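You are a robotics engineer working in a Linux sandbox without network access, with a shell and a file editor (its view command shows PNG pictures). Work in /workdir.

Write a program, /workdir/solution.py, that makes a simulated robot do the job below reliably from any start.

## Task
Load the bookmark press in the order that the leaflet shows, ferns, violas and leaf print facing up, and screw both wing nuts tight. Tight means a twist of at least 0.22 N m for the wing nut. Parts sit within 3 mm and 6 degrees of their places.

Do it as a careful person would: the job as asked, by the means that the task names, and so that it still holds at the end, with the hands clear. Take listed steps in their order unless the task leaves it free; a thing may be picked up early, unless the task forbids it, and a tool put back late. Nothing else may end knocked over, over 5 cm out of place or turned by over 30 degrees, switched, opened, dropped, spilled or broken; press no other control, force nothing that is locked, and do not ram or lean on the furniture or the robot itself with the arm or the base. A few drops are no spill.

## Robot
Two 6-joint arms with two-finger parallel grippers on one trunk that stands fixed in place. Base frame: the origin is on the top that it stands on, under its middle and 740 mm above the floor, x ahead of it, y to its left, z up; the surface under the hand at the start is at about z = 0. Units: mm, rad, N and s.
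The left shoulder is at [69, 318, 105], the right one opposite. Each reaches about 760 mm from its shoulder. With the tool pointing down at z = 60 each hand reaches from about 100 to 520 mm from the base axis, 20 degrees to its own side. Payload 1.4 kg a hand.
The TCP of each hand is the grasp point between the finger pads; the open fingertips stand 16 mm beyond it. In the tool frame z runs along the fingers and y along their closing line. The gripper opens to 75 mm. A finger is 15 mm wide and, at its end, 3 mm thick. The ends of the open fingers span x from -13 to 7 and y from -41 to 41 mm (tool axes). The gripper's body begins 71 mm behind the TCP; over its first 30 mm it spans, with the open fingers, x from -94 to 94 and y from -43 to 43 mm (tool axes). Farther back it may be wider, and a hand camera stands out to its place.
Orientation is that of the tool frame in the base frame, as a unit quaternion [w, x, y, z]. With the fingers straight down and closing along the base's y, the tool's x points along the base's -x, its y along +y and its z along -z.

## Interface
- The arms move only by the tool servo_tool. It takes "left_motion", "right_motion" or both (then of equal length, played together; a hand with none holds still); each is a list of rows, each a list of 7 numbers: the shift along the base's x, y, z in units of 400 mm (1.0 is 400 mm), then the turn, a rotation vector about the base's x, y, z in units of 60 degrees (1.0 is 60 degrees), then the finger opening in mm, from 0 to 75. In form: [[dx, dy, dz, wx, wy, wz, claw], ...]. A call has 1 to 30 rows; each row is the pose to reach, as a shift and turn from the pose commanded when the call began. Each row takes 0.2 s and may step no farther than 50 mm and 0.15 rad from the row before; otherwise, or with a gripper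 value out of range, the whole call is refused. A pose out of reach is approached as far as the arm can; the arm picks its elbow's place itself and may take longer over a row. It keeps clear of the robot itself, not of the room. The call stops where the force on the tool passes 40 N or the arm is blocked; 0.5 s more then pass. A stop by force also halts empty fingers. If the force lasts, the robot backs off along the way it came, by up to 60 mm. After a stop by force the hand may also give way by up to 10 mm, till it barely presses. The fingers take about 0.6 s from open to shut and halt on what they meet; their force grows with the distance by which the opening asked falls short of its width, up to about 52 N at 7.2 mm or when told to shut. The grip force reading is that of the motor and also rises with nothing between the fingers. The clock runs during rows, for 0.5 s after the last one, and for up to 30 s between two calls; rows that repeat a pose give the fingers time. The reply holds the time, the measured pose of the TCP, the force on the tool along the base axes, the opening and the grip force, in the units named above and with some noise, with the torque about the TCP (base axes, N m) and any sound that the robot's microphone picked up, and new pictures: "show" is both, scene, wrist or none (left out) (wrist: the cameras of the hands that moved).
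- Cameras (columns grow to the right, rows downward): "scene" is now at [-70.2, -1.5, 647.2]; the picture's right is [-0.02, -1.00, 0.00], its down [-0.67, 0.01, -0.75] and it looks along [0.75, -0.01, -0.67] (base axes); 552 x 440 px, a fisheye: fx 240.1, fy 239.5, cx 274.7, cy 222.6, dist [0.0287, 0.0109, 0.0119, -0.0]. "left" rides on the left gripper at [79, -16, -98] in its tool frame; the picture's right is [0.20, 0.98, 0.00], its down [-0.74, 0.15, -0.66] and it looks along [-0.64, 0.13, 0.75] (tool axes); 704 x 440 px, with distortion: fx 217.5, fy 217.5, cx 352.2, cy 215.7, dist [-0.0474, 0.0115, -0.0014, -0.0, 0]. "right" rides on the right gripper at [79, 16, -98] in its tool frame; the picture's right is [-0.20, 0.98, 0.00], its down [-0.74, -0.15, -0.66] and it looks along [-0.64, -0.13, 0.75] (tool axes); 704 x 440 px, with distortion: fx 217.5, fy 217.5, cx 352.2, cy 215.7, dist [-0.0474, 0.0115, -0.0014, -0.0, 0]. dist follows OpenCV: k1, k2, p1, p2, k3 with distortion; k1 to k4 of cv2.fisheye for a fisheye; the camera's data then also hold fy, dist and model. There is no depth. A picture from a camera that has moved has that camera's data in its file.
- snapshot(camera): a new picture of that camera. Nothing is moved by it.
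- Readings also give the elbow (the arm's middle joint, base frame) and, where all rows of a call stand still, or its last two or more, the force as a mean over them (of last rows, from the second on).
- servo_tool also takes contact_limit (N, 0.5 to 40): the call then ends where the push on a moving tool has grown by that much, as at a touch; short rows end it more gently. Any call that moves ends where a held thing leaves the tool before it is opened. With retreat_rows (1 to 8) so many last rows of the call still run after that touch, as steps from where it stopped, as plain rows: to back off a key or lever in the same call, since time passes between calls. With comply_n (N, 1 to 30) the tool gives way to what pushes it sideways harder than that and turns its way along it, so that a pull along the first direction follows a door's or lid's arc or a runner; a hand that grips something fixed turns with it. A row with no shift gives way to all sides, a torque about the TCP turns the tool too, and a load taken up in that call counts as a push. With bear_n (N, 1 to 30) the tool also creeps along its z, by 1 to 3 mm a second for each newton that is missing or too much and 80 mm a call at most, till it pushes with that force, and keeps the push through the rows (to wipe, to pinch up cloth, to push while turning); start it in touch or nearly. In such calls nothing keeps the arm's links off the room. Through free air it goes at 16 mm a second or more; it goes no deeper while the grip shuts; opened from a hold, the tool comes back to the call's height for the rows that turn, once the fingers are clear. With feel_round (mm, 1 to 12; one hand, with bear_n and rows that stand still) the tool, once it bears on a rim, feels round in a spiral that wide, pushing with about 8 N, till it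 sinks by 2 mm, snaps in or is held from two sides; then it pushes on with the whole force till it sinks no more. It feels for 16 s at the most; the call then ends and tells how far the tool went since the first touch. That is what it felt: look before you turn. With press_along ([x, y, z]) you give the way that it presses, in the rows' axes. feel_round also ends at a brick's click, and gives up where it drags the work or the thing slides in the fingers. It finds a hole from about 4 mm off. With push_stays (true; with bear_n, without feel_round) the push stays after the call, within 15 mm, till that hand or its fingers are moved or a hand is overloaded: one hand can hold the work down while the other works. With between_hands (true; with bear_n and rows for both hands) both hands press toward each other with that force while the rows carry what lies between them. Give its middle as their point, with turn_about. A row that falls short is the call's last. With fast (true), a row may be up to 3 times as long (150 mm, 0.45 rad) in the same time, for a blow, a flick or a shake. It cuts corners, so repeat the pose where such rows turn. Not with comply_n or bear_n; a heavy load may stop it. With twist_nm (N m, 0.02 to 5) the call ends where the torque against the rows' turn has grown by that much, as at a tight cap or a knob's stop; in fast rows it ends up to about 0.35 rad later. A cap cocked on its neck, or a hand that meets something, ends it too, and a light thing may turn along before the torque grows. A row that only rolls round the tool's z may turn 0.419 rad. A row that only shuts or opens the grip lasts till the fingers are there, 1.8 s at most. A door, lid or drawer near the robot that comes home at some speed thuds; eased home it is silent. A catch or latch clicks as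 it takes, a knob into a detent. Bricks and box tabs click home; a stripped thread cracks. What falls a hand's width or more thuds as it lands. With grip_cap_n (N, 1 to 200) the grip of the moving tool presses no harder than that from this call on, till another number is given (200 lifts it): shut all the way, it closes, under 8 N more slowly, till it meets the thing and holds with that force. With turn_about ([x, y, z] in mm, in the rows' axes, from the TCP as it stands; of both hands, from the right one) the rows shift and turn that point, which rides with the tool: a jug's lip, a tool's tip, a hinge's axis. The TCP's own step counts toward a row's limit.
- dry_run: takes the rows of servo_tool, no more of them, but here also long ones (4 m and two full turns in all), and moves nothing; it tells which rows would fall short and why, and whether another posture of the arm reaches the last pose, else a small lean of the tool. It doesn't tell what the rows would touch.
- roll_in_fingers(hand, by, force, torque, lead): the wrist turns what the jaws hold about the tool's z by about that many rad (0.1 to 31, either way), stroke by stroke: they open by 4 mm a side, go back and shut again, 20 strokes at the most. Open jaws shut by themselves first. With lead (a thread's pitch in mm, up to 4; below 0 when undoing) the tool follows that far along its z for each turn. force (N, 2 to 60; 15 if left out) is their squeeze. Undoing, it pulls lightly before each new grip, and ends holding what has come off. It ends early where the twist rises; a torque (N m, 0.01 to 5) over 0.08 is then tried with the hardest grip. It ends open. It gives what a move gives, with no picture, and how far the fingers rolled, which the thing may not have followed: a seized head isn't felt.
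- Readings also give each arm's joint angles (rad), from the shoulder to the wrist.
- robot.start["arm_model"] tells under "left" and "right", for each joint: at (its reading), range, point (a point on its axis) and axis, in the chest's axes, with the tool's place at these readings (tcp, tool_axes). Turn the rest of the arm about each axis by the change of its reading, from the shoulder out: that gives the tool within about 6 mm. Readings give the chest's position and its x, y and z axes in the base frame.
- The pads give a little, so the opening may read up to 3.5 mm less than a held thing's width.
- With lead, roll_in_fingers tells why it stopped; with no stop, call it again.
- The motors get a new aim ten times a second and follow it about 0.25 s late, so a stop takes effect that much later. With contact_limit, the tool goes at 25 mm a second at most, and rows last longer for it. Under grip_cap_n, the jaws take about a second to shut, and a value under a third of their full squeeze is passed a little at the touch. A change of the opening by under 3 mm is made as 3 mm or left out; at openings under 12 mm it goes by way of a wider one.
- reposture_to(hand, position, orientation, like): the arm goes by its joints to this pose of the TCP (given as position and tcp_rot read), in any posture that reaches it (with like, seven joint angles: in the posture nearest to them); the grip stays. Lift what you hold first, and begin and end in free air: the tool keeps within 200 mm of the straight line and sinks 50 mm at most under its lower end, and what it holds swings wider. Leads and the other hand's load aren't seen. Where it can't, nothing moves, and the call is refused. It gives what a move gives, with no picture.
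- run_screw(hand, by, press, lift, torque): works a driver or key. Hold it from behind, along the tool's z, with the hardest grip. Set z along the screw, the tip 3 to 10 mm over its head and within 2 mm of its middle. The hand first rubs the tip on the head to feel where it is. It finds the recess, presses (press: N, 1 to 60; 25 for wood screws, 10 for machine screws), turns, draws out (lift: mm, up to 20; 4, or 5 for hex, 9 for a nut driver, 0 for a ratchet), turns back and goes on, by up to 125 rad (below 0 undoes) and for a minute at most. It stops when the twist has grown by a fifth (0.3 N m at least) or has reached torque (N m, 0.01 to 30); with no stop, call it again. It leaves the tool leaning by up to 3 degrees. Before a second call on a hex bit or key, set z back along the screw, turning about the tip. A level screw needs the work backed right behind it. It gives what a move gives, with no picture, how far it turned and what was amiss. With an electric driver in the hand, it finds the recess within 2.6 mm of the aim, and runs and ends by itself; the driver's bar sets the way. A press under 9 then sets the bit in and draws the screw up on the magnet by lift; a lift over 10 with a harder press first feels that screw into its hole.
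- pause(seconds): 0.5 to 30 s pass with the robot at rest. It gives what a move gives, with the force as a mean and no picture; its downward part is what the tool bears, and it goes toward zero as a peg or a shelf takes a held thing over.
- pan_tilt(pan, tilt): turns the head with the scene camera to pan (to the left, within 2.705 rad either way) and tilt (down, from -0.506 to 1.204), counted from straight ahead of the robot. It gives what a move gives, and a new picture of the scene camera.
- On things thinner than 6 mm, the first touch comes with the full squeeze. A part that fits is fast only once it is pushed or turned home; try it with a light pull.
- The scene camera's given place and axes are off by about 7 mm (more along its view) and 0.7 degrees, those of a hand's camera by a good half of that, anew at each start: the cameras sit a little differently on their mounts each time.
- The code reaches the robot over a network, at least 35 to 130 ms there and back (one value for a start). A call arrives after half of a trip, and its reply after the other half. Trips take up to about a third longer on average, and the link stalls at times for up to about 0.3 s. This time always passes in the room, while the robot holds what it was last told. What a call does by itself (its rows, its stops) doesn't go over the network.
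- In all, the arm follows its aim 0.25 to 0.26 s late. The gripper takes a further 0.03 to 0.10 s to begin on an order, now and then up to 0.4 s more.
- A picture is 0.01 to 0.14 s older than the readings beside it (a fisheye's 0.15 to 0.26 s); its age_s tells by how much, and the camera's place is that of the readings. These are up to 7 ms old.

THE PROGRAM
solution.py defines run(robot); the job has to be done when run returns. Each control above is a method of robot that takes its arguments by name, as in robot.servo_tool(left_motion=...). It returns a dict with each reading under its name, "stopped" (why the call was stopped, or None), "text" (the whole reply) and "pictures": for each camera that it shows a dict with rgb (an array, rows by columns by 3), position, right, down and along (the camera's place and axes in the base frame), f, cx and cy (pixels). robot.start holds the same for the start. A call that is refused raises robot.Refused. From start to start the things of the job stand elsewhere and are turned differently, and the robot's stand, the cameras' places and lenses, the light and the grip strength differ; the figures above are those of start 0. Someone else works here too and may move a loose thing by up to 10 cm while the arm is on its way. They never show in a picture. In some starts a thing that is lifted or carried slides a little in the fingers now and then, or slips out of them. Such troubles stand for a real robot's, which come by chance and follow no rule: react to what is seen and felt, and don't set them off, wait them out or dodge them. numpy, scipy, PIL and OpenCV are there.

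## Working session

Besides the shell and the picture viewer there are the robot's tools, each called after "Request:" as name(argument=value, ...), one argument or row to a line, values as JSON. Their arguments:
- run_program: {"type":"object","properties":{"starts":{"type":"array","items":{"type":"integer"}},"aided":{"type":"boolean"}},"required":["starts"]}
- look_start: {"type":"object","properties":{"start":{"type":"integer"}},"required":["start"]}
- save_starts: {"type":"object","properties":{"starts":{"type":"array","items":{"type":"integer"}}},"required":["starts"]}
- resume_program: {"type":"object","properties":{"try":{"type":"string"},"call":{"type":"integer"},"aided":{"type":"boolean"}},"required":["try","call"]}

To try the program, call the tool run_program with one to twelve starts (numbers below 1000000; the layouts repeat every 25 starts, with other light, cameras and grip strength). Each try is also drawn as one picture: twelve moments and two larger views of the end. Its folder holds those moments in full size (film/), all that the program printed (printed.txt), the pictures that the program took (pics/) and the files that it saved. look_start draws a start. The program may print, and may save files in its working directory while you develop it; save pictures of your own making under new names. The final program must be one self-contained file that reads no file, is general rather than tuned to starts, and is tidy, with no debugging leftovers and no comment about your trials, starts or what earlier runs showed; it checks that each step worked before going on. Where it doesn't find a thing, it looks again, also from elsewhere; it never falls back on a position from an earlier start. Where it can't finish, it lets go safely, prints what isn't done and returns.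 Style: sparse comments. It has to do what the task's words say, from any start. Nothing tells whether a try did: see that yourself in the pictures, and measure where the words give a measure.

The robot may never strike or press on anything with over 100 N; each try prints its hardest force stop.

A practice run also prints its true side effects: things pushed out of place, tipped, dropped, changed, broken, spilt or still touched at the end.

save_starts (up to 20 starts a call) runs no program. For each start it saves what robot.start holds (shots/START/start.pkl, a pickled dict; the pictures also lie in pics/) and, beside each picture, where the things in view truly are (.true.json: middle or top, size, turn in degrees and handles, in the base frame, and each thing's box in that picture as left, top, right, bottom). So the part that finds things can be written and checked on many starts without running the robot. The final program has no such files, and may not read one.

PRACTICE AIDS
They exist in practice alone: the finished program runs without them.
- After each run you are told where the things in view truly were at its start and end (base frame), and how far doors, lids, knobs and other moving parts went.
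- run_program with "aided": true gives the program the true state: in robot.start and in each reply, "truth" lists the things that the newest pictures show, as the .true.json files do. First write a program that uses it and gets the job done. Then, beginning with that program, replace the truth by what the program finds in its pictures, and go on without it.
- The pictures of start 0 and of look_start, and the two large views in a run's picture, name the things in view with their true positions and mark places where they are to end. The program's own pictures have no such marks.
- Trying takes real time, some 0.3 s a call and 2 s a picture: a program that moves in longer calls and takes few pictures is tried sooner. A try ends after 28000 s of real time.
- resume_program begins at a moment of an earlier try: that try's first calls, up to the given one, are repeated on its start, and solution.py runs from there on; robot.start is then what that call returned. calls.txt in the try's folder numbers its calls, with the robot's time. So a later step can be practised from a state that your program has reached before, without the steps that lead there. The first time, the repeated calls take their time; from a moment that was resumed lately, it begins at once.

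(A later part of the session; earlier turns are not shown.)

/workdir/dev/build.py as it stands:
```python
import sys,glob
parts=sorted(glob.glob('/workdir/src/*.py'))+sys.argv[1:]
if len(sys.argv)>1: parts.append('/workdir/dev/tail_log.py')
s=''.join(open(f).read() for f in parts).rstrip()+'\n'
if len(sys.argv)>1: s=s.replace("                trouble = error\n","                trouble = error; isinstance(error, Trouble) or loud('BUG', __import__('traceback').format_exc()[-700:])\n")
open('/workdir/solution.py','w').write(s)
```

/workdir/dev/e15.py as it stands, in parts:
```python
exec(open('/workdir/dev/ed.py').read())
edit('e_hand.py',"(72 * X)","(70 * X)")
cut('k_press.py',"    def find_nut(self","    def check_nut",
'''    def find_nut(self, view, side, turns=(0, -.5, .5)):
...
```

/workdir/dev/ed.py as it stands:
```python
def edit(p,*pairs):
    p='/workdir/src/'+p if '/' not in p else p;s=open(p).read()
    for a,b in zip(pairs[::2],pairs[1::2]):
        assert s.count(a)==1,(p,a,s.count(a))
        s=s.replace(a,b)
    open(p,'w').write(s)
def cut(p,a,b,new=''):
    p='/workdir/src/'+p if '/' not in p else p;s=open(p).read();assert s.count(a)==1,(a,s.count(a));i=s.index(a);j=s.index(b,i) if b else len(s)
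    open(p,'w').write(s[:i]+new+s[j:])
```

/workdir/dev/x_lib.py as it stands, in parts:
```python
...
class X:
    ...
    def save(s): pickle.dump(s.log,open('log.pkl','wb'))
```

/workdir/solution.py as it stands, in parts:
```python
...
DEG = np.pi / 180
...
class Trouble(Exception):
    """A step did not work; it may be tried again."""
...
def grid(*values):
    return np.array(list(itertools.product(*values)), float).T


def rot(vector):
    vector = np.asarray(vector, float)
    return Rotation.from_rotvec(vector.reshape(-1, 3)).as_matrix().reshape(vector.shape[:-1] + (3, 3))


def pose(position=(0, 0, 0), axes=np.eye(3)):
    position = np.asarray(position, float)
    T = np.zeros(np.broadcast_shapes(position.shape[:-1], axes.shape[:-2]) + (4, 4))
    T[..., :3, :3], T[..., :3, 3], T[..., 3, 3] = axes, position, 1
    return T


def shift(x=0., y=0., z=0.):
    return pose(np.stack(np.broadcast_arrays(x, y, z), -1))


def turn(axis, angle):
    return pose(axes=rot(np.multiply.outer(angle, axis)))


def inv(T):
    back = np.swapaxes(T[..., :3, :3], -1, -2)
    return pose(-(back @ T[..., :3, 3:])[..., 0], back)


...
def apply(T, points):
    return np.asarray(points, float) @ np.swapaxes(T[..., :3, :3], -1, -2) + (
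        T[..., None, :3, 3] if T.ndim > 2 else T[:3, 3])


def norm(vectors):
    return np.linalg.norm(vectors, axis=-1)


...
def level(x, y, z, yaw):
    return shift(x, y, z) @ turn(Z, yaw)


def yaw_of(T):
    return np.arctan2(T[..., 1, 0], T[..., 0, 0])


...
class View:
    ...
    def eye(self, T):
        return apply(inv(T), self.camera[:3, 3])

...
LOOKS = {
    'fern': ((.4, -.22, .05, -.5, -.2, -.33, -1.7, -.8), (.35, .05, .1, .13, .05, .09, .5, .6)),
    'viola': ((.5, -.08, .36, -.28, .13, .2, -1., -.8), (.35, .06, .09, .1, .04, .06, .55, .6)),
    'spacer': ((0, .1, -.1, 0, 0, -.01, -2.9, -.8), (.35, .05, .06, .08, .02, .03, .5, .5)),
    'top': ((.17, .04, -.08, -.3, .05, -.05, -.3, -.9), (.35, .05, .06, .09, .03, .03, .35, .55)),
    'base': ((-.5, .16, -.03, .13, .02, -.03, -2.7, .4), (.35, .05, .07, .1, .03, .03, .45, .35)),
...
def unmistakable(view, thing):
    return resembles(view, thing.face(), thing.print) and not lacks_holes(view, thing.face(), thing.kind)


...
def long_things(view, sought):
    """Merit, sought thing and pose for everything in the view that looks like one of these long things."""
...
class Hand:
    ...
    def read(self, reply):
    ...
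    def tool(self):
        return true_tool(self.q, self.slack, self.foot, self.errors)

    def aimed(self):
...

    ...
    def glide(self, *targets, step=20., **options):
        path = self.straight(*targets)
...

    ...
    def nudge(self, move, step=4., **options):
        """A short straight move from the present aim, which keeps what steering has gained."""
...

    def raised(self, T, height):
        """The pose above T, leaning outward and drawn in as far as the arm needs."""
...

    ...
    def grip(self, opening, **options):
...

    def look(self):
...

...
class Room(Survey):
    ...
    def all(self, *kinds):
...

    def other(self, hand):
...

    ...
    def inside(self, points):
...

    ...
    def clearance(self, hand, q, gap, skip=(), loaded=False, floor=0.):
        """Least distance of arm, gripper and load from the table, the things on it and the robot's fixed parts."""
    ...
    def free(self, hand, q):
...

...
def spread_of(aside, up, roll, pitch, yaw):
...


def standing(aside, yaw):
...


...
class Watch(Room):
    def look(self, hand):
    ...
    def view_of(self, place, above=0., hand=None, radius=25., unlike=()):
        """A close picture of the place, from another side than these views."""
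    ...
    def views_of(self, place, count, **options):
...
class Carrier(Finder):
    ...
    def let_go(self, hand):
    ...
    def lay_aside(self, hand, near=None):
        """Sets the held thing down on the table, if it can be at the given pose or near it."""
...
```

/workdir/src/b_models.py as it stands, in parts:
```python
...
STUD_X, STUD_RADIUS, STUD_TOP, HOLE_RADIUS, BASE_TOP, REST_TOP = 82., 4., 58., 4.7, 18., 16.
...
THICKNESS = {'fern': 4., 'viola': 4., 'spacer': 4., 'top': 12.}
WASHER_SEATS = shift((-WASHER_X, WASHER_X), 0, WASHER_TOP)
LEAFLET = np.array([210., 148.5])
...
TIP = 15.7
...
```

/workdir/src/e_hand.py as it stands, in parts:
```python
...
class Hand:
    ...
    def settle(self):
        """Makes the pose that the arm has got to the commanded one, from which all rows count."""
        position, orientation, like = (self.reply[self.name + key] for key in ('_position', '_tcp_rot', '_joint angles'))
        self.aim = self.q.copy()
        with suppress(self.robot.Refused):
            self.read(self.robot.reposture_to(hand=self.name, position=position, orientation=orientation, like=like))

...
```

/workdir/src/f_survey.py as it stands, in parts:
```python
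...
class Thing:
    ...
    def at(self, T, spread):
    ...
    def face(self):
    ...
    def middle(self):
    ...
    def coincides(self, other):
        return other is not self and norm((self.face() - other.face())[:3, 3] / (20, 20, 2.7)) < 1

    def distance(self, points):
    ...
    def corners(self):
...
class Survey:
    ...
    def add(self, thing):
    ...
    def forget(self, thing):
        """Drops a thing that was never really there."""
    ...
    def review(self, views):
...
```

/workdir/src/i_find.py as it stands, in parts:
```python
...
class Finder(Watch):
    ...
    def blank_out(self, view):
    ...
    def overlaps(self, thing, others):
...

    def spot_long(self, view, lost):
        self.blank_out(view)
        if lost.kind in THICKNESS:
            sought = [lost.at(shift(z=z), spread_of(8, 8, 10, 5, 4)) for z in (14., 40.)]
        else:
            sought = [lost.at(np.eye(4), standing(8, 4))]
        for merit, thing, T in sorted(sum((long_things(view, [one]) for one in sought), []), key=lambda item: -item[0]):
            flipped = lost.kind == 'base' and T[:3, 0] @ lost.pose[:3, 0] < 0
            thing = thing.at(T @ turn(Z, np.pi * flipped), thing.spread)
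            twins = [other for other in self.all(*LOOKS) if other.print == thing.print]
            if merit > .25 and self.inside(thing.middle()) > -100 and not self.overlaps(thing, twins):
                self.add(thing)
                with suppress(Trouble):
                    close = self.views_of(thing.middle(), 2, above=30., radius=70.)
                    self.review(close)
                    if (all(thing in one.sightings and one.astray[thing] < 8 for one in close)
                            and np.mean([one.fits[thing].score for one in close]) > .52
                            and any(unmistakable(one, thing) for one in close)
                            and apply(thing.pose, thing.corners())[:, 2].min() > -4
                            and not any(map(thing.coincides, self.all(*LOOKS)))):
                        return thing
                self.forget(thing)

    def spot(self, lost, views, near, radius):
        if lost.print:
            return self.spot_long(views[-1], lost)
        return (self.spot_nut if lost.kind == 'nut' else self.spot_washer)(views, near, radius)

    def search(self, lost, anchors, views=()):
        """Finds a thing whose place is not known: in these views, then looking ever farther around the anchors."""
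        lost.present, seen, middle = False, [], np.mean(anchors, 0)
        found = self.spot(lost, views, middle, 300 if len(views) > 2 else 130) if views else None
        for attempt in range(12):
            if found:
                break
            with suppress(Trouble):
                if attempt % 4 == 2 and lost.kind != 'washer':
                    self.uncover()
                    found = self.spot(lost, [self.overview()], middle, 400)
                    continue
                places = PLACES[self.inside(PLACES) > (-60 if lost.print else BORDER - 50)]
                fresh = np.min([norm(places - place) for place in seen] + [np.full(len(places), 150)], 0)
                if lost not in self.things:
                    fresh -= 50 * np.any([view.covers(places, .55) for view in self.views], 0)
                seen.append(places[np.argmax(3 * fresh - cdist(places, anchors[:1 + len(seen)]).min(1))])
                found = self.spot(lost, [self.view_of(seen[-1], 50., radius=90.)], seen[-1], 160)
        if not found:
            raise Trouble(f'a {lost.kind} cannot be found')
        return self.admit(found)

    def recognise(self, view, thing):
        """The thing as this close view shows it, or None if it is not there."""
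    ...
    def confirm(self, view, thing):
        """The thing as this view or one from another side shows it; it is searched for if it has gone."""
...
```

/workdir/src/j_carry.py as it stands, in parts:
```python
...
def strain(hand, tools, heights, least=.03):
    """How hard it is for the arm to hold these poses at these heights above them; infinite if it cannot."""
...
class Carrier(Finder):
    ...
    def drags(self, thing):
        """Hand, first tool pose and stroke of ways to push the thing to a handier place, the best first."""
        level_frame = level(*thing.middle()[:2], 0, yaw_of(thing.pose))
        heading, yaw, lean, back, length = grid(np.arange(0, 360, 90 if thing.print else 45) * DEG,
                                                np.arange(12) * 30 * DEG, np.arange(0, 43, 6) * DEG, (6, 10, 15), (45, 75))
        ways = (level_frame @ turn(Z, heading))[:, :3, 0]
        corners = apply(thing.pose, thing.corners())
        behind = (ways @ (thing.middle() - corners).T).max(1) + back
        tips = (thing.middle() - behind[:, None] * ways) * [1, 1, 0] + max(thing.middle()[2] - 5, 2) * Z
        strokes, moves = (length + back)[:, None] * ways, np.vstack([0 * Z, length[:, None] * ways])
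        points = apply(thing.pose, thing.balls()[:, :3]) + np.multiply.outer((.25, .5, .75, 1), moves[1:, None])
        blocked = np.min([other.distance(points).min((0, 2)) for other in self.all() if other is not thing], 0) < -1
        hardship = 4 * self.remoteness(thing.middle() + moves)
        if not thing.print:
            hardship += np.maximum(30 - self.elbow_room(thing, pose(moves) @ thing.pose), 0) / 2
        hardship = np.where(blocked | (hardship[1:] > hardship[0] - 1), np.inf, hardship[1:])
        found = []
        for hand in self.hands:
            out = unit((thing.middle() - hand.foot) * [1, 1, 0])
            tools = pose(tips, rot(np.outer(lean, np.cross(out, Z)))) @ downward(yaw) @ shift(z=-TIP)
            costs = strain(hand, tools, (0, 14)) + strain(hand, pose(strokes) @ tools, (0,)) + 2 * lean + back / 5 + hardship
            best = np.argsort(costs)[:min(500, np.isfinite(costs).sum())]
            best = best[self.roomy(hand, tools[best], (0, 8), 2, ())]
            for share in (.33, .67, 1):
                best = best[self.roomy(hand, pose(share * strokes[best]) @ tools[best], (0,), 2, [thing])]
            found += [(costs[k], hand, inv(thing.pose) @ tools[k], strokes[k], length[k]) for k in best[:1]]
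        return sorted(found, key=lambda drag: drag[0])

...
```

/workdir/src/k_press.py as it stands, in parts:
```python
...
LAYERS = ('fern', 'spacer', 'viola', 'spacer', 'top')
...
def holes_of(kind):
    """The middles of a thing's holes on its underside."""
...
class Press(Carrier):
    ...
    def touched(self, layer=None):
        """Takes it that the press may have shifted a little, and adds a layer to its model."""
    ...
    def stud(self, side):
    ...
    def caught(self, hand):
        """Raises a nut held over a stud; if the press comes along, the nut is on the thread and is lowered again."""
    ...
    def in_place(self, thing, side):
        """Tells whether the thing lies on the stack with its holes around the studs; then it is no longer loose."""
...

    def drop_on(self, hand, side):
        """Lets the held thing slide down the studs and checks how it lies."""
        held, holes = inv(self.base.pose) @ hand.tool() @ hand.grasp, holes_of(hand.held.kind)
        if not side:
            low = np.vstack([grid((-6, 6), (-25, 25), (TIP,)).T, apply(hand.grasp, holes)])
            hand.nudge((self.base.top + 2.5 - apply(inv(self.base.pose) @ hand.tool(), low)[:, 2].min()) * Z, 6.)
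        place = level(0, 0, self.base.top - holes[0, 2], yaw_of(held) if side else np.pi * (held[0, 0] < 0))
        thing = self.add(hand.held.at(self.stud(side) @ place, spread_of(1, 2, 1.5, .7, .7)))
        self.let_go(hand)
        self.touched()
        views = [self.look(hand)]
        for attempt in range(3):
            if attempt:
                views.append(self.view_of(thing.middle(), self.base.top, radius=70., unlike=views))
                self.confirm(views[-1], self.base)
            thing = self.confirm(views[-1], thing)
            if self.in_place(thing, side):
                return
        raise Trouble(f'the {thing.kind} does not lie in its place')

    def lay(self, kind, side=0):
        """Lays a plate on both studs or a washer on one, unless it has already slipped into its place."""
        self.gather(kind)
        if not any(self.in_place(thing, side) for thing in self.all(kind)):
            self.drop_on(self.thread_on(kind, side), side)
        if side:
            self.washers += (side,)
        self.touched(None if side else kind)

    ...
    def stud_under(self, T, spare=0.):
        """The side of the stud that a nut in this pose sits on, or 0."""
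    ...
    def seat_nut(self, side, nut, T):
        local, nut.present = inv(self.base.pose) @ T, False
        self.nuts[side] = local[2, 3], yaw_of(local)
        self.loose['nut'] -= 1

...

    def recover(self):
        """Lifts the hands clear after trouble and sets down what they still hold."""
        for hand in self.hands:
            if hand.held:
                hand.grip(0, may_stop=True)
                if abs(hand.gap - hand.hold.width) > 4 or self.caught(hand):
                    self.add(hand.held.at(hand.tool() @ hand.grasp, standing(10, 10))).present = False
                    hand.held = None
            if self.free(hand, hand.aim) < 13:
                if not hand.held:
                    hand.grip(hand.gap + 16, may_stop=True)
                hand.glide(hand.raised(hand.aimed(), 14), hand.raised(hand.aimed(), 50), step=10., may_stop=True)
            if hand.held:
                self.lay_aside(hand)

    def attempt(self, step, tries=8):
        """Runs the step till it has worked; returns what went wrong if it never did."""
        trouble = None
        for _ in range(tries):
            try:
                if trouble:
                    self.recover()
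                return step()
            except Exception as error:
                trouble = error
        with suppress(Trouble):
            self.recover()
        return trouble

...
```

```bash
cd /workdir && cat > /tmp/e.py <<'EOF'
exec(open('dev/ed.py').read())
cut('k_press.py', '    def recover(self):', '    def attempt(', '''    def lose(self, hand):
        """Gives up the held thing, which has to be found anew; over the studs it may have dropped into its place."""
        thing, T, hand.held = hand.held, hand.tool() @ hand.grasp, None
        side = thing.kind == 'nut' and self.stud_under(T, 10.)
        if side and side not in self.nuts:
            self.seat_nut(side, thing, T)
        for base in self.all('base'):
            if thing.kind in LAYERS and norm((T - base.pose)[:2, 3]) < 12:
                T = self.seat(thing.kind, T, 0)
        self.add(thing.at(T, standing(10, 10))).present = False

    def recover(self):
        """Lifts the hands clear after trouble and sets down what they still hold."""
        for hand in self.hands:
            lost = False
            if hand.held:
                hand.grip(0, may_stop=True)
                lost = abs(hand.gap - hand.hold.width) > 4 or self.caught(hand)
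            if lost:
                self.lose(hand)
            if lost or self.free(hand, hand.aim) < 13:
                if not hand.held:
                    hand.grip(hand.gap + 16, may_stop=True)
                hand.glide(hand.raised(hand.aimed(), 14), hand.raised(hand.aimed(), 50), step=10., may_stop=True)
            if hand.held:
                self.lay_aside(hand)
            elif hand.gap < 40 and self.clearance(hand, hand.aim, 60) > 8:
                hand.grip(60)

''')
cut('k_press.py', '    def drop_on(self, hand, side):', '    def lay(self', '''    def seat(self, kind, T, side):
        """The pose on the stack to which a thing slides down the studs from this one."""
        local = inv(self.base.pose) @ T
        yaw = yaw_of(local) if side else np.pi * (local[0, 0] < 0)
        return self.stud(side) @ level(0, 0, self.base.top - holes_of(kind)[0, 2], yaw)

    def drop_on(self, hand, side):
        """Lets the held thing slide down the studs and checks how it lies."""
        thing = hand.held
        if not side:
            low = np.vstack([grid((-6, 6), (-25, 25), (TIP,)).T, apply(hand.grasp, holes_of(thing.kind))])
            hand.nudge((self.base.top + 2.5 - apply(inv(self.base.pose) @ hand.tool(), low)[:, 2].min()) * Z, 6.)
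        thing = thing.at(self.seat(thing.kind, hand.tool() @ hand.grasp, side), spread_of(1, 2, 1.5, .7, .7))
        self.let_go(hand, thing)
        self.touched()
        views = [self.look(hand)]
        for attempt in range(3):
            if attempt:
                views.append(self.view_of(thing.middle(), self.base.top, radius=70., unlike=views))
                self.recognise(views[-1], self.base)
            thing = self.confirm(views[-1], thing)
            if self.in_place(thing, side):
                return
        raise Trouble(f'the {thing.kind} does not lie in its place')

'''.replace("thing = thing.at(self.seat(thing.kind, hand.tool() @ hand.grasp, side), spread_of(1, 2, 1.5, .7, .7))\n        self.let_go(hand, thing)", "seat = self.seat(thing.kind, hand.tool() @ hand.grasp, side)\n        thing = self.add(thing.at(seat, spread_of(1, 2, 1.5, .7, .7)))\n        self.let_go(hand)"))
edit('k_press.py', "self.nuts[side] = local[2, 3], yaw_of(local)", "self.nuts[side] = min(local[2, 3], STUD_TOP - 1), yaw_of(local)")
edit('f_survey.py', '''        return other is not self and norm((self.face() - other.face())[:3, 3] / (20, 20, 2.7)) < 1
''', '''        alike = (self.print in BLOTTERS) == (other.print in BLOTTERS)
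        return alike and other is not self and norm((self.face() - other.face())[:3, 3] / (20, 20, 2.7)) < 1
''')
edit('b_models.py', "WASHER_SEATS =", "BLOTTERS = ('fern', 'viola')\nWASHER_SEATS =")
cut('i_find.py', '    def spot_long(self', '    def spot(self', '''    def verified(self, thing):
        """The long thing, or None unless two close views show it about where it is supposed to be."""
        self.add(thing)
        with suppress(Trouble):
            close = self.views_of(thing.middle(), 2, above=30., radius=70.)
            self.review(close)
            if (all(thing in view.sightings and view.astray[thing] < 8 for view in close)
                    and np.mean([view.fits[thing].score for view in close]) > .52
                    and any(unmistakable(view, thing) for view in close)
                    and apply(thing.pose, thing.corners())[:, 2].min() > -4
                    and not any(map(thing.coincides, self.all(*LOOKS)))):
                return thing
        return self.forget(thing)

    def spot_long(self, view, lost):
        self.blank_out(view)
        if lost.kind in THICKNESS:
            sought = [lost.at(shift(z=z), spread_of(8, 8, 10, 5, 4)) for z in (14., 40.)]
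        else:
            sought = [lost.at(np.eye(4), standing(8, 4))]
        for merit, thing, T in sorted(sum((long_things(view, [one]) for one in sought), []), key=lambda item: -item[0]):
            flipped = lost.kind == 'base' and T[:3, 0] @ lost.pose[:3, 0] < 0
            thing = thing.at(T @ turn(Z, np.pi * flipped), thing.spread)
            twins = [other for other in self.all(*LOOKS) if other.print == thing.print]
            if (merit > .25 and self.inside(thing.middle()) > -100 and not self.overlaps(thing, twins)
                    and self.verified(thing)):
                return thing

''')
edit('i_find.py', '''        found = self.spot(lost, views, middle, 300 if len(views) > 2 else 130) if views else None
''', '''        if views:
            found = self.spot(lost, views, middle, 300 if len(views) > 2 else 130)
        else:
            at_rest = lost.print and lost in self.things and lost.middle()[2] < STUD_TOP
            found = at_rest and self.verified(lost.at(lost.pose, spread_of(3, 2, 2, 1, 2)))
''')
EOF
python3 /tmp/e.py && python3 dev/build.py && awk 'length>120{print FILENAME": "FNR": "length}' solution.py; wc solution.py; python3 -m pyflakes solution.py 2>&1 | head
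```

```text
solution.py: 319: 122
solution.py: 856: 121
solution.py: 909: 122
solution.py: 1150: 123
solution.py: 1302: 121
solution.py: 1491: 121
solution.py: 1734: 125
solution.py: 1966: 121
solution.py: 1975: 123
solution.py: 1991: 125
  2479  15101 124192 solution.py
python3.13: No module named pyflakes
```

```bash
cd /workdir && awk 'length>120{print FILENAME":"FNR": "$0}' src/*.py; cat dev/build.py; sed -n 1,40p src/a_geometry.py
```

```text
src/b_models.py:142:     np.insert(WING + inward * (WING.mean(0) - WING), 1, 0, 1) * [side, 1, 1] for side in (1, -1) for inward in (.12, .5)])
src/e_hand.py:96:         position, orientation, like = (self.reply[self.name + key] for key in ('_position', '_tcp_rot', '_joint angles'))
src/e_hand.py:149:         choices = np.array([pose(T[:3, 3] + height * Z - 1.2 * lean * out, rot(np.cross(out, Z) * lean * DEG) @ T[:3, :3])
src/g_room.py:38:         """Distances of the arm's balls from the trunk and the other arm's foot, of the gripper's also from its own arm."""
src/h_watch.py:27:         """Measures how the held thing lies in the fingers; it may have slid or pivoted. Narrow fingers hide too much."""
src/i_find.py:98:         """Which places are clear of the leaflet, the robot and known things of this kind, also as the views see them."""
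src/j_carry.py:27:     faces = [Grip(hub, abs(pitch) / (12 * DEG) + cost, opening, 18, HUB_HEIGHT - .5) for opening, cost in ((26, 0), (16, 3))]
src/j_carry.py:259:                 goals = goals._replace(poses=poses, costs=np.r_[-2, goals.costs] + norm(poses - near)[:, :3].sum(1) / 50)
src/j_carry.py:268:                                                 np.arange(12) * 30 * DEG, np.arange(0, 43, 6) * DEG, (6, 10, 15), (45, 75))
src/j_carry.py:284:             costs = strain(hand, tools, (0, 14)) + strain(hand, pose(strokes) @ tools, (0,)) + 2 * lean + back / 5 + hardship
import sys,glob
parts=sorted(glob.glob('/workdir/src/*.py'))+sys.argv[1:]
if len(sys.argv)>1: parts.append('/workdir/dev/tail_log.py')
s=''.join(open(f).read() for f in parts).rstrip()+'\n'
if len(sys.argv)>1: s=s.replace("                trouble = error\n","                trouble = error; isinstance(error, Trouble) or loud('BUG', __import__('traceback').format_exc()[-700:])\n")
open('/workdir/solution.py','w').write(s)
"""Loads the bookmark press and tightens its wing nuts. Units: mm, rad, N."""
import copy
import itertools
from collections import namedtuple
from contextlib import suppress
from functools import lru_cache, partial

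import cv2
import numpy as np
from scipy.linalg import block_diag
from scipy.sparse.csgraph import dijkstra
from scipy.spatial.distance import cdist
from scipy.spatial.transform import Rotation

DEG = np.pi / 180
X, Y, Z = np.eye(3)


class Trouble(Exception):
    """A step did not work; it may be tried again."""


# ---------------------------------------------------------------- geometry

def grid(*values):
    return np.array(list(itertools.product(*values)), float).T


def rot(vector):
    vector = np.asarray(vector, float)
    return Rotation.from_rotvec(vector.reshape(-1, 3)).as_matrix().reshape(vector.shape[:-1] + (3, 3))


def pose(position=(0, 0, 0), axes=np.eye(3)):
    position = np.asarray(position, float)
    T = np.zeros(np.broadcast_shapes(position.shape[:-1], axes.shape[:-2]) + (4, 4))
    T[..., :3, :3], T[..., :3, 3], T[..., 3, 3] = axes, position, 1
    return T
```

```bash
cd /workdir && cat > /tmp/e.py <<'EOF'
exec(open('dev/ed.py').read())
edit('b_models.py', "1, 0, 1) * [side, 1, 1] for side in (1, -1) for inward in (.12, .5)])", "1, 0, 1) * [side, 1, 1]\n    for side in (1, -1) for inward in (.12, .5)])")
edit('e_hand.py', "        position, orientation, like = (self.reply[self.name + key] for key in ('_position', '_tcp_rot', '_joint angles'))", "        place, turned, like = (self.reply[self.name + key] for key in ('_position', '_tcp_rot', '_joint angles'))",
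 "position=position, orientation=orientation, like=like", "position=place, orientation=turned, like=like",
 '''        choices = np.array([pose(T[:3, 3] + height * Z - 1.2 * lean * out, rot(np.cross(out, Z) * lean * DEG) @ T[:3, :3])
                            for lean in (0, 2, 4, 7, 10, 14)])
''', '''        leans = np.array([0, 2, 4, 7, 10, 14])[:, None]
        choices = pose(T[:3, 3] + height * Z - 1.2 * leans * out, rot(np.cross(out, Z) * leans * DEG) @ T[:3, :3])
''')
edit('g_room.py', "Distances of the arm's balls from the trunk and the other arm's foot, of the gripper's also from its own arm.", "Distances of the balls from the trunk and the other arm's foot, of the gripper's also from its own arm.")
edit('h_watch.py', "Measures how the held thing lies in the fingers; it may have slid or pivoted. Narrow fingers hide too much.", "Measures how the held thing has slid or pivoted in the fingers, unless they hide too much of it.")
edit('i_find.py', "Which places are clear of the leaflet, the robot and known things of this kind, also as the views see them.", "Which places are clear of the leaflet, the robot and known things of this kind, also in these views.")
edit('j_carry.py', "HUB_HEIGHT - .5) for opening, cost in ((26, 0), (16, 3))]", "HUB_HEIGHT - .5)\n             for opening, cost in ((26, 0), (16, 3))]",
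 '''                goals = goals._replace(poses=poses, costs=np.r_[-2, goals.costs] + norm(poses - near)[:, :3].sum(1) / 50)
''', '''                costs = np.r_[-2, goals.costs] + norm(poses - near)[:, :3].sum(1) / 50
                goals = goals._replace(poses=poses, costs=costs)
''',
'''        heading, yaw, lean, back, length = grid(np.arange(0, 360, 90 if thing.print else 45) * DEG,
                                                np.arange(12) * 30 * DEG, np.arange(0, 43, 6) * DEG, (6, 10, 15), (45, 75))
''', '''        headings, yaws = np.arange(0, 360, 90 if thing.print else 45) * DEG, np.arange(12) * 30 * DEG
        heading, yaw, lean, back, length = grid(headings, yaws, np.arange(0, 43, 6) * DEG, (6, 10, 15), (45, 75))
''',
"            costs = strain(hand, tools, (0, 14)) + strain(hand, pose(strokes) @ tools, (0,)) + 2 * lean + back / 5 + hardship\n",
"            costs = strain(hand, tools, (0, 14)) + strain(hand, pose(strokes) @ tools, (0,))\n            costs += 2 * lean + back / 5 + hardship\n")
EOF
python3 /tmp/e.py && python3 dev/build.py && awk 'length>120{print FILENAME": "FNR": "length}' solution.py; python3 -c "
import solution as S, numpy as np
print('ok')"; cat dev/x_score.py | head -60; free -g | head -2; nproc
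```

```text
ok


NAMES = {'bookmark press base': 'base', 'fern blotter': 'fern', 'viola blotter': 'viola', 'corrugated spacer': 'spacer', 'press top board': 'top', 'wing nut board': 'board', 'wide washer': 'washer', 'wing nut': 'nut', 'leaflet': 'leaflet'}
def true_things():
    out = []
    for n, a, r in REC.log:
        for t in r.get('truth') or []:
            if t['name'] in NAMES:
                out = [o for o in out if o['name'] != t['name'] or norm(np.subtract(o['centre'], t['centre'])) > 20] + [t]
    return out
def score(J):
    T = true_things(); s = ''
    for t in J.all(*set(NAMES.values()) - {'leaflet'}):
        m = t.middle(); d = [norm(m[:2] - o['centre'][:2]) for o in T if NAMES[o['name']] == t.kind] or [999]
        s += f' {t.kind[:2]}{min(d):.0f}'
    return s
               total        used        free      shared  buff/cache   available
Mem:               3           0           3           0           0           3
2
```

Request:
run_program(
  starts=[300,301,302,303,304],
  aided=false,
)

```text
start 300: the program ran to its end; ended at 1263 s after 832 calls; force stops 0; side effects: none; picture: runs/055_start300/film.png
truly, at the start (base frame, mm): bookmark press base middle [309.0, 313.0, 29.0], turned 97.0 degrees; fern blotter middle [498.0, 478.0, 18.0], turned -34.0 degrees; corrugated spacer middle [228.0, 100.0, 18.0], turned -48.0 degrees; viola blotter middle [453.0, 412.0, 18.0], turned -34.0 degrees; corrugated spacer middle [543.0, 545.0, 18.0], turned -34.0 degrees; press top board middle [168.0, 47.0, 22.0], turned -48.0 degrees; wide washer middle [397.0, 204.0, 19.0], turned -133.0 degrees; wing nut middle [388.0, 46.0, 9.0], turned 154.0 degrees; wing nut middle [542.0, 180.0, 9.0], turned 72.0 degrees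; yard pilea middle [199.0, -475.0, 98.0], turned 153.0 degrees; blotter rest middle [498.0, 478.0, 8.0], turned -124.0 degrees; leaflet middle [587.0, -29.0, 133.0], turned -131.0 degrees; press board rest middle [198.0, 74.0, 8.0], turned -138.0 degrees
truly, at the end (base frame, mm): bookmark press base middle [301.0, 315.0, 29.0], turned 94.0 degrees; fern blotter middle [301.0, 314.0, 20.0], turned 93.0 degrees; corrugated spacer middle [301.0, 314.0, 24.0], turned -87.0 degrees; viola blotter middle [302.0, 315.0, 28.0], turned -86.0 degrees; corrugated spacer middle [302.0, 314.0, 32.0], turned 94.0 degrees; press top board middle [301.0, 315.0, 40.0], turned -87.0 degrees; wide washer middle [306.0, 233.0, 47.0], turned 117.0 degrees; wing nut middle [296.0, 396.0, 58.0], turned 173.0 degrees; wing nut middle [306.0, 233.0, 58.0], turned 140.0 degrees; wing nut board middle [382.0, 188.0, 10.0], turned -133.0 degrees; press board rest middle [198.0, 74.0, 8.0], turned -138.0 degrees; yard pilea middle [199.0, -475.0, 98.0], turned 153.0 degrees; blotter rest middle [498.0, 478.0, 8.0], turned -124.0 degrees; leaflet middle [587.0, -29.0, 133.0], turned -131.0 degrees
The press is loaded and both wing nuts are tight.

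start 301: the program ran to its end; ended at 347 s after 226 calls; force stops 0; side effects: none; picture: runs/055_start301/film.png
truly, at the start (base frame, mm): bookmark press base middle [277.0, 88.0, 29.0], turned -87.0 degrees; fern blotter middle [329.0, 334.0, 18.0], turned 7.0 degrees; corrugated spacer middle [353.0, -92.0, 18.0], turned -18.0 degrees; viola blotter middle [340.0, 255.0, 18.0], turned 7.0 degrees; corrugated spacer middle [319.0, 413.0, 18.0], turned 7.0 degrees; press top board middle [394.0, -236.0, 9.0], turned -134.0 degrees; wide washer middle [380.0, 101.0, 19.0], turned -89.0 degrees; wide washer middle [381.0, 57.0, 19.0], turned -89.0 degrees; wing nut middle [205.0, 136.0, 9.0], turned -60.0 degrees; wing nut middle [199.0, -1.0, 9.0], turned -70.0 degrees; blotter rest middle [329.0, 334.0, 8.0], turned -83.0 degrees; press board rest middle [341.0, -130.0, 8.0], turned -108.0 degrees; wing nut board middle [381.0, 79.0, 10.0], turned -89.0 degrees; leaflet middle [624.0, 72.0, 133.0], turned -94.0 degrees; yard pilea middle [677.0, -495.0, 98.0], turned -162.0 degrees
truly, at the end (base frame, mm): bookmark press base middle [279.0, 88.0, 29.0], turned -87.0 degrees; fern blotter middle [279.0, 87.0, 20.0], turned -87.0 degrees; corrugated spacer middle [353.0, -92.0, 18.0], turned -18.0 degrees; viola blotter middle [279.0, 88.0, 28.0], turned -87.0 degrees; corrugated spacer middle [279.0, 89.0, 24.0], turned -87.0 degrees; press top board middle [394.0, -236.0, 9.0], turned -134.0 degrees; wide washer middle [380.0, 101.0, 19.0], turned -89.0 degrees; wide washer middle [381.0, 57.0, 19.0], turned -89.0 degrees; wing nut middle [205.0, 136.0, 9.0], turned -60.0 degrees; wing nut middle [199.0, -1.0, 9.0], turned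 -70.0 degrees; wing nut board middle [381.0, 79.0, 10.0], turned -89.0 degrees; press board rest middle [341.0, -130.0, 8.0], turned -108.0 degrees; blotter rest middle [329.0, 334.0, 8.0], turned -83.0 degrees; leaflet middle [624.0, 72.0, 133.0], turned -94.0 degrees; yard pilea middle [677.0, -495.0, 98.0], turned -162.0 degrees
Stopped because there is no place for the viola. Not done: lay on the viola, lay on the spacer, lay on the top, put on a washer, put on a washer, screw a wing nut tight, screw a wing nut tight, put the press back.

start 302: the program ran to its end; ended at 1208 s after 740 calls; force stops 0; side effects: none; picture: runs/055_start302/film.png
truly, at the start (base frame, mm): bookmark press base middle [189.0, -216.0, 29.0], turned 103.0 degrees; fern blotter middle [245.0, 45.0, 18.0], turned 3.0 degrees; corrugated spacer middle [305.0, -417.0, 18.0], turned 32.0 degrees; viola blotter middle [248.0, -34.0, 18.0], turned 3.0 degrees; corrugated spacer middle [241.0, 125.0, 18.0], turned 3.0 degrees; press top board middle [348.0, -485.0, 22.0], turned 32.0 degrees; wide washer middle [316.0, -207.0, 19.0], turned -74.0 degrees; wide washer middle [328.0, -249.0, 19.0], turned -74.0 degrees; wing nut middle [447.0, -134.0, 9.0], turned -113.0 degrees; wing nut middle [459.0, -214.0, 9.0], turned -142.0 degrees; wing nut board middle [322.0, -228.0, 10.0], turned -74.0 degrees; press board rest middle [326.0, -451.0, 8.0], turned -58.0 degrees; leaflet middle [613.0, -171.0, 133.0], turned -90.0 degrees; yard pothos middle [687.0, 405.0, 87.0], turned -95.0 degrees; blotter rest middle [245.0, 45.0, 8.0], turned -87.0 degrees
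truly, at the end (base frame, mm): bookmark press base middle [211.0, -211.0, 29.0], turned 104.0 degrees; fern blotter middle [211.0, -211.0, 20.0], turned 104.0 degrees; corrugated spacer middle [211.0, -211.0, 24.0], turned 104.0 degrees; viola blotter middle [211.0, -210.0, 28.0], turned 104.0 degrees; corrugated spacer middle [210.0, -212.0, 32.0], turned 104.0 degrees; press top board middle [210.0, -212.0, 40.0], turned 104.0 degrees; wide washer middle [191.0, -131.0, 47.0], turned -42.0 degrees; wide washer middle [230.0, -291.0, 47.0], turned -9.0 degrees; wing nut middle [230.0, -291.0, 58.0], turned -22.0 degrees; wing nut middle [191.0, -131.0, 58.0], turned 20.0 degrees; wing nut board middle [322.0, -228.0, 10.0], turned -74.0 degrees; press board rest middle [326.0, -451.0, 8.0], turned -58.0 degrees; blotter rest middle [245.0, 45.0, 8.0], turned -87.0 degrees; yard pothos middle [687.0, 405.0, 87.0], turned -95.0 degrees; leaflet middle [613.0, -171.0, 133.0], turned -90.0 degrees
The press is loaded and both wing nuts are tight.

start 303: the program ran to its end; ended at 1255 s after 791 calls; force stops 0; side effects: none; picture: runs/055_start303/film.png
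truly, at the start (base frame, mm): bookmark press base middle [253.0, 282.0, 29.0], turned 176.0 degrees; fern blotter middle [435.0, 434.0, 18.0], turned -38.0 degrees; corrugated spacer middle [248.0, 83.0, 18.0], turned -56.0 degrees; viola blotter middle [386.0, 371.0, 18.0], turned -38.0 degrees; corrugated spacer middle [484.0, 497.0, 18.0], turned -38.0 degrees; press top board middle [209.0, 32.0, 22.0], turned -51.0 degrees; wide washer middle [450.0, 159.0, 19.0], turned -113.0 degrees; wide washer middle [433.0, 119.0, 19.0], turned -113.0 degrees; wing nut middle [514.0, 201.0, 9.0], turned 50.0 degrees; wing nut middle [123.0, -17.0, 9.0], turned 31.0 degrees; blotter rest middle [435.0, 434.0, 8.0], turned -128.0 degrees; wing nut board middle [442.0, 139.0, 10.0], turned -113.0 degrees; press board rest middle [215.0, 60.0, 8.0], turned -146.0 degrees; leaflet middle [616.0, 7.0, 133.0], turned -137.0 degrees; yard pilea middle [199.0, -475.0, 98.0], turned 153.0 degrees
truly, at the end (base frame, mm): bookmark press base middle [254.0, 283.0, 29.0], turned 176.0 degrees; fern blotter middle [254.0, 283.0, 20.0], turned -4.0 degrees; corrugated spacer middle [253.0, 283.0, 24.0], turned -4.0 degrees; viola blotter middle [254.0, 283.0, 28.0], turned -4.0 degrees; corrugated spacer middle [254.0, 283.0, 32.0], turned -4.0 degrees; press top board middle [254.0, 283.0, 40.0], turned -4.0 degrees; wide washer middle [336.0, 276.0, 47.0], turned -43.0 degrees; wide washer middle [172.0, 289.0, 47.0], turned -1.0 degrees; wing nut middle [335.0, 277.0, 58.0], turned 155.0 degrees; wing nut middle [172.0, 289.0, 58.0], turned 162.0 degrees; yard pilea middle [199.0, -475.0, 98.0], turned 153.0 degrees; blotter rest middle [435.0, 434.0, 8.0], turned -128.0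 degrees; press board rest middle [215.0, 60.0, 8.0], turned -146.0 degrees; wing nut board middle [441.0, 139.0, 10.0], turned -113.0 degrees
The press is loaded and both wing nuts are tight.

start 304: the program ran to its end; ended at 1274 s after 836 calls; force stops 0; side effects: none; picture: runs/055_start304/film.png
truly, at the start (base frame, mm): bookmark press base middle [285.0, -94.0, 29.0], turned -93.0 degrees; fern blotter middle [232.0, 179.0, 18.0], turned -14.0 degrees; corrugated spacer middle [298.0, -289.0, 18.0], turned 9.0 degrees; viola blotter middle [212.0, 102.0, 18.0], turned -14.0 degrees; corrugated spacer middle [251.0, 257.0, 18.0], turned -14.0 degrees; press top board middle [238.0, -367.0, 20.0], turned -12.0 degrees; wide washer middle [388.0, -35.0, 19.0], turned -86.0 degrees; wide washer middle [391.0, -79.0, 19.0], turned -86.0 degrees; wing nut middle [190.0, -140.0, 9.0], turned 164.0 degrees; wing nut middle [433.0, -44.0, 9.0], turned 36.0 degrees; press board rest middle [304.0, -329.0, 8.0], turned -81.0 degrees; blotter rest middle [232.0, 179.0, 8.0], turned -104.0 degrees; wing nut board middle [389.0, -57.0, 10.0], turned -86.0 degrees; leaflet middle [615.0, -107.0, 133.0], turned -81.0 degrees; yard pothos middle [687.0, 505.0, 87.0], turned -95.0 degrees
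truly, at the end (base frame, mm): bookmark press base middle [287.0, -83.0, 29.0], turned -96.0 degrees; fern blotter middle [287.0, -83.0, 20.0], turned -96.0 degrees; corrugated spacer middle [286.0, -83.0, 24.0], turned 84.0 degrees; viola blotter middle [287.0, -83.0, 28.0], turned 84.0 degrees; corrugated spacer middle [287.0, -83.0, 32.0], turned -96.0 degrees; press top board middle [287.0, -83.0, 40.0], turned 84.0 degrees; wide washer middle [278.0, -165.0, 47.0], turned 169.0 degrees; wide washer middle [295.0, -2.0, 47.0], turned 171.0 degrees; wing nut middle [295.0, -2.0, 58.0], turned 97.0 degrees; wing nut middle [278.0, -165.0, 58.0], turned -176.0 degrees; press board rest middle [304.0, -329.0, 8.0], turned -81.0 degrees; blotter rest middle [232.0, 179.0, 8.0], turned -104.0 degrees; wing nut board middle [389.0, -57.0, 10.0], turned -86.0 degrees; leaflet middle [615.0, -107.0, 133.0], turned -81.0 degrees
The press is loaded and both wing nuts are tight.
```

```bash
cd /workdir && ls runs/055_start301 runs/055_start301/pics | tail -30; tail -45 runs/055_start301/calls.txt | cut -c1-260
```

```text
141_left.json
141_left.png
144_left.json
144_left.png
153_left.json
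153_left.png
157_left.json
157_left.png
168_left.json
168_left.png
172_left.json
172_left.png
179_left.json
179_left.png
183_left.json
183_left.png
196_left.json
196_left.png
200_left.json
200_left.png
213_left.json
213_left.png
218_left.json
218_left.png
226_left.json
226_left.png
230_left.json
230_left.png
243_left.json
243_left.png
182 277.4 s servo_tool
183 277.5 s snapshot
184 280.0 s servo_tool
185 281.6 s servo_tool
186 283.1 s servo_tool
187 283.2 s snapshot
188 286.1 s servo_tool
189 287.0 s servo_tool
190 287.8 s servo_tool
191 288.6 s servo_tool
192 289.4 s servo_tool
193 290.2 s servo_tool
194 292.2 s servo_tool
195 292.3 s snapshot
196 294.8 s servo_tool
197 296.3 s servo_tool
198 297.9 s servo_tool
199 298.0 s snapshot
200 301.0 s servo_tool
201 301.8 s servo_tool
202 302.6 s servo_tool
203 303.4 s servo_tool
204 304.3 s servo_tool
205 305.1 s servo_tool
206 305.9 s servo_tool
207 306.7 s servo_tool
208 307.5 s servo_tool
209 308.3 s servo_tool
210 310.1 s servo_tool
211 310.2 s snapshot
212 312.8 s servo_tool
213 313.8 s servo_tool
214 316.6 s servo_tool
215 319.6 s servo_tool
216 322.4 s servo_tool
217 325.2 s servo_tool
218 328.0 s servo_tool
219 330.8 s servo_tool
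220 333.6 s servo_tool
221 339.0 s servo_tool
222 340.2 s servo_tool
223 341.6 s servo_tool
224 343.0 s servo_tool
225 345.2 s servo_tool
226 346.5 s servo_tool
```

View /workdir/runs/055_start301/film.png

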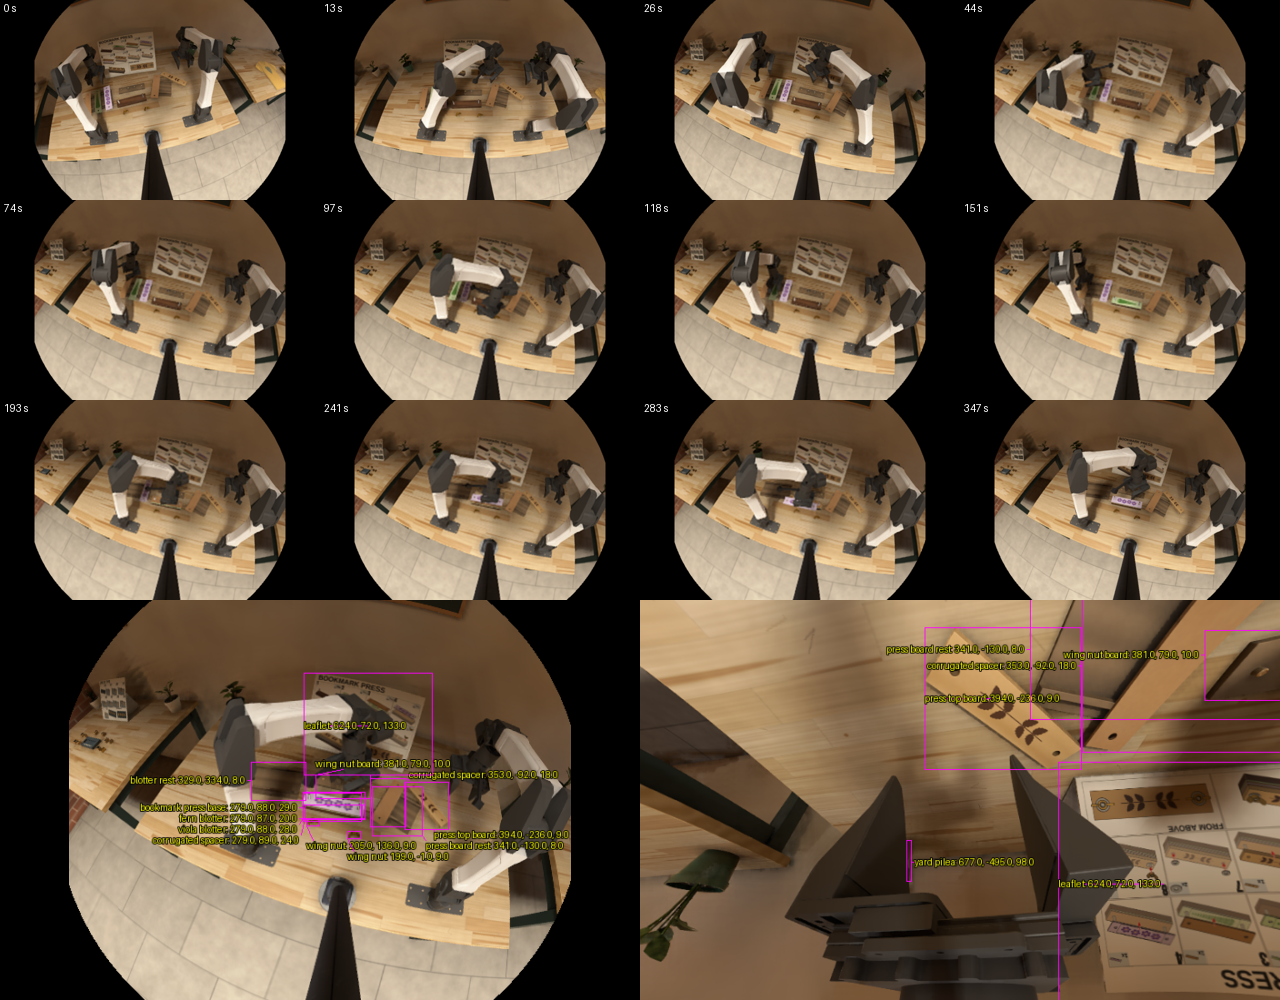

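```bash
cd /workdir && ls runs/055_start301/pics/*.png | wc -l; python3 - <<'EOF'
from PIL import Image, ImageDraw
import glob
fs=sorted(glob.glob('runs/055_start301/pics/*_left.png'))[-15:]
print([f[-12:-9] for f in fs])
fs=[fs[k] for k in (1,2,3,4,5,6)]
W=Image.new('RGB',(1408,1320))
for k,f in enumerate(fs):
    im=Image.open(f).convert('RGB'); ImageDraw.Draw(im).text((5,5),f[-12:],fill='yellow'); W.paste(im,(704*(k%2),440*(k//2)))
W.save('a.png')
EOF
```

```text
51
['141', '144', '153', '157', '168', '172', '179', '183', '196', '200', '213', '218', '226', '230', '243']
```

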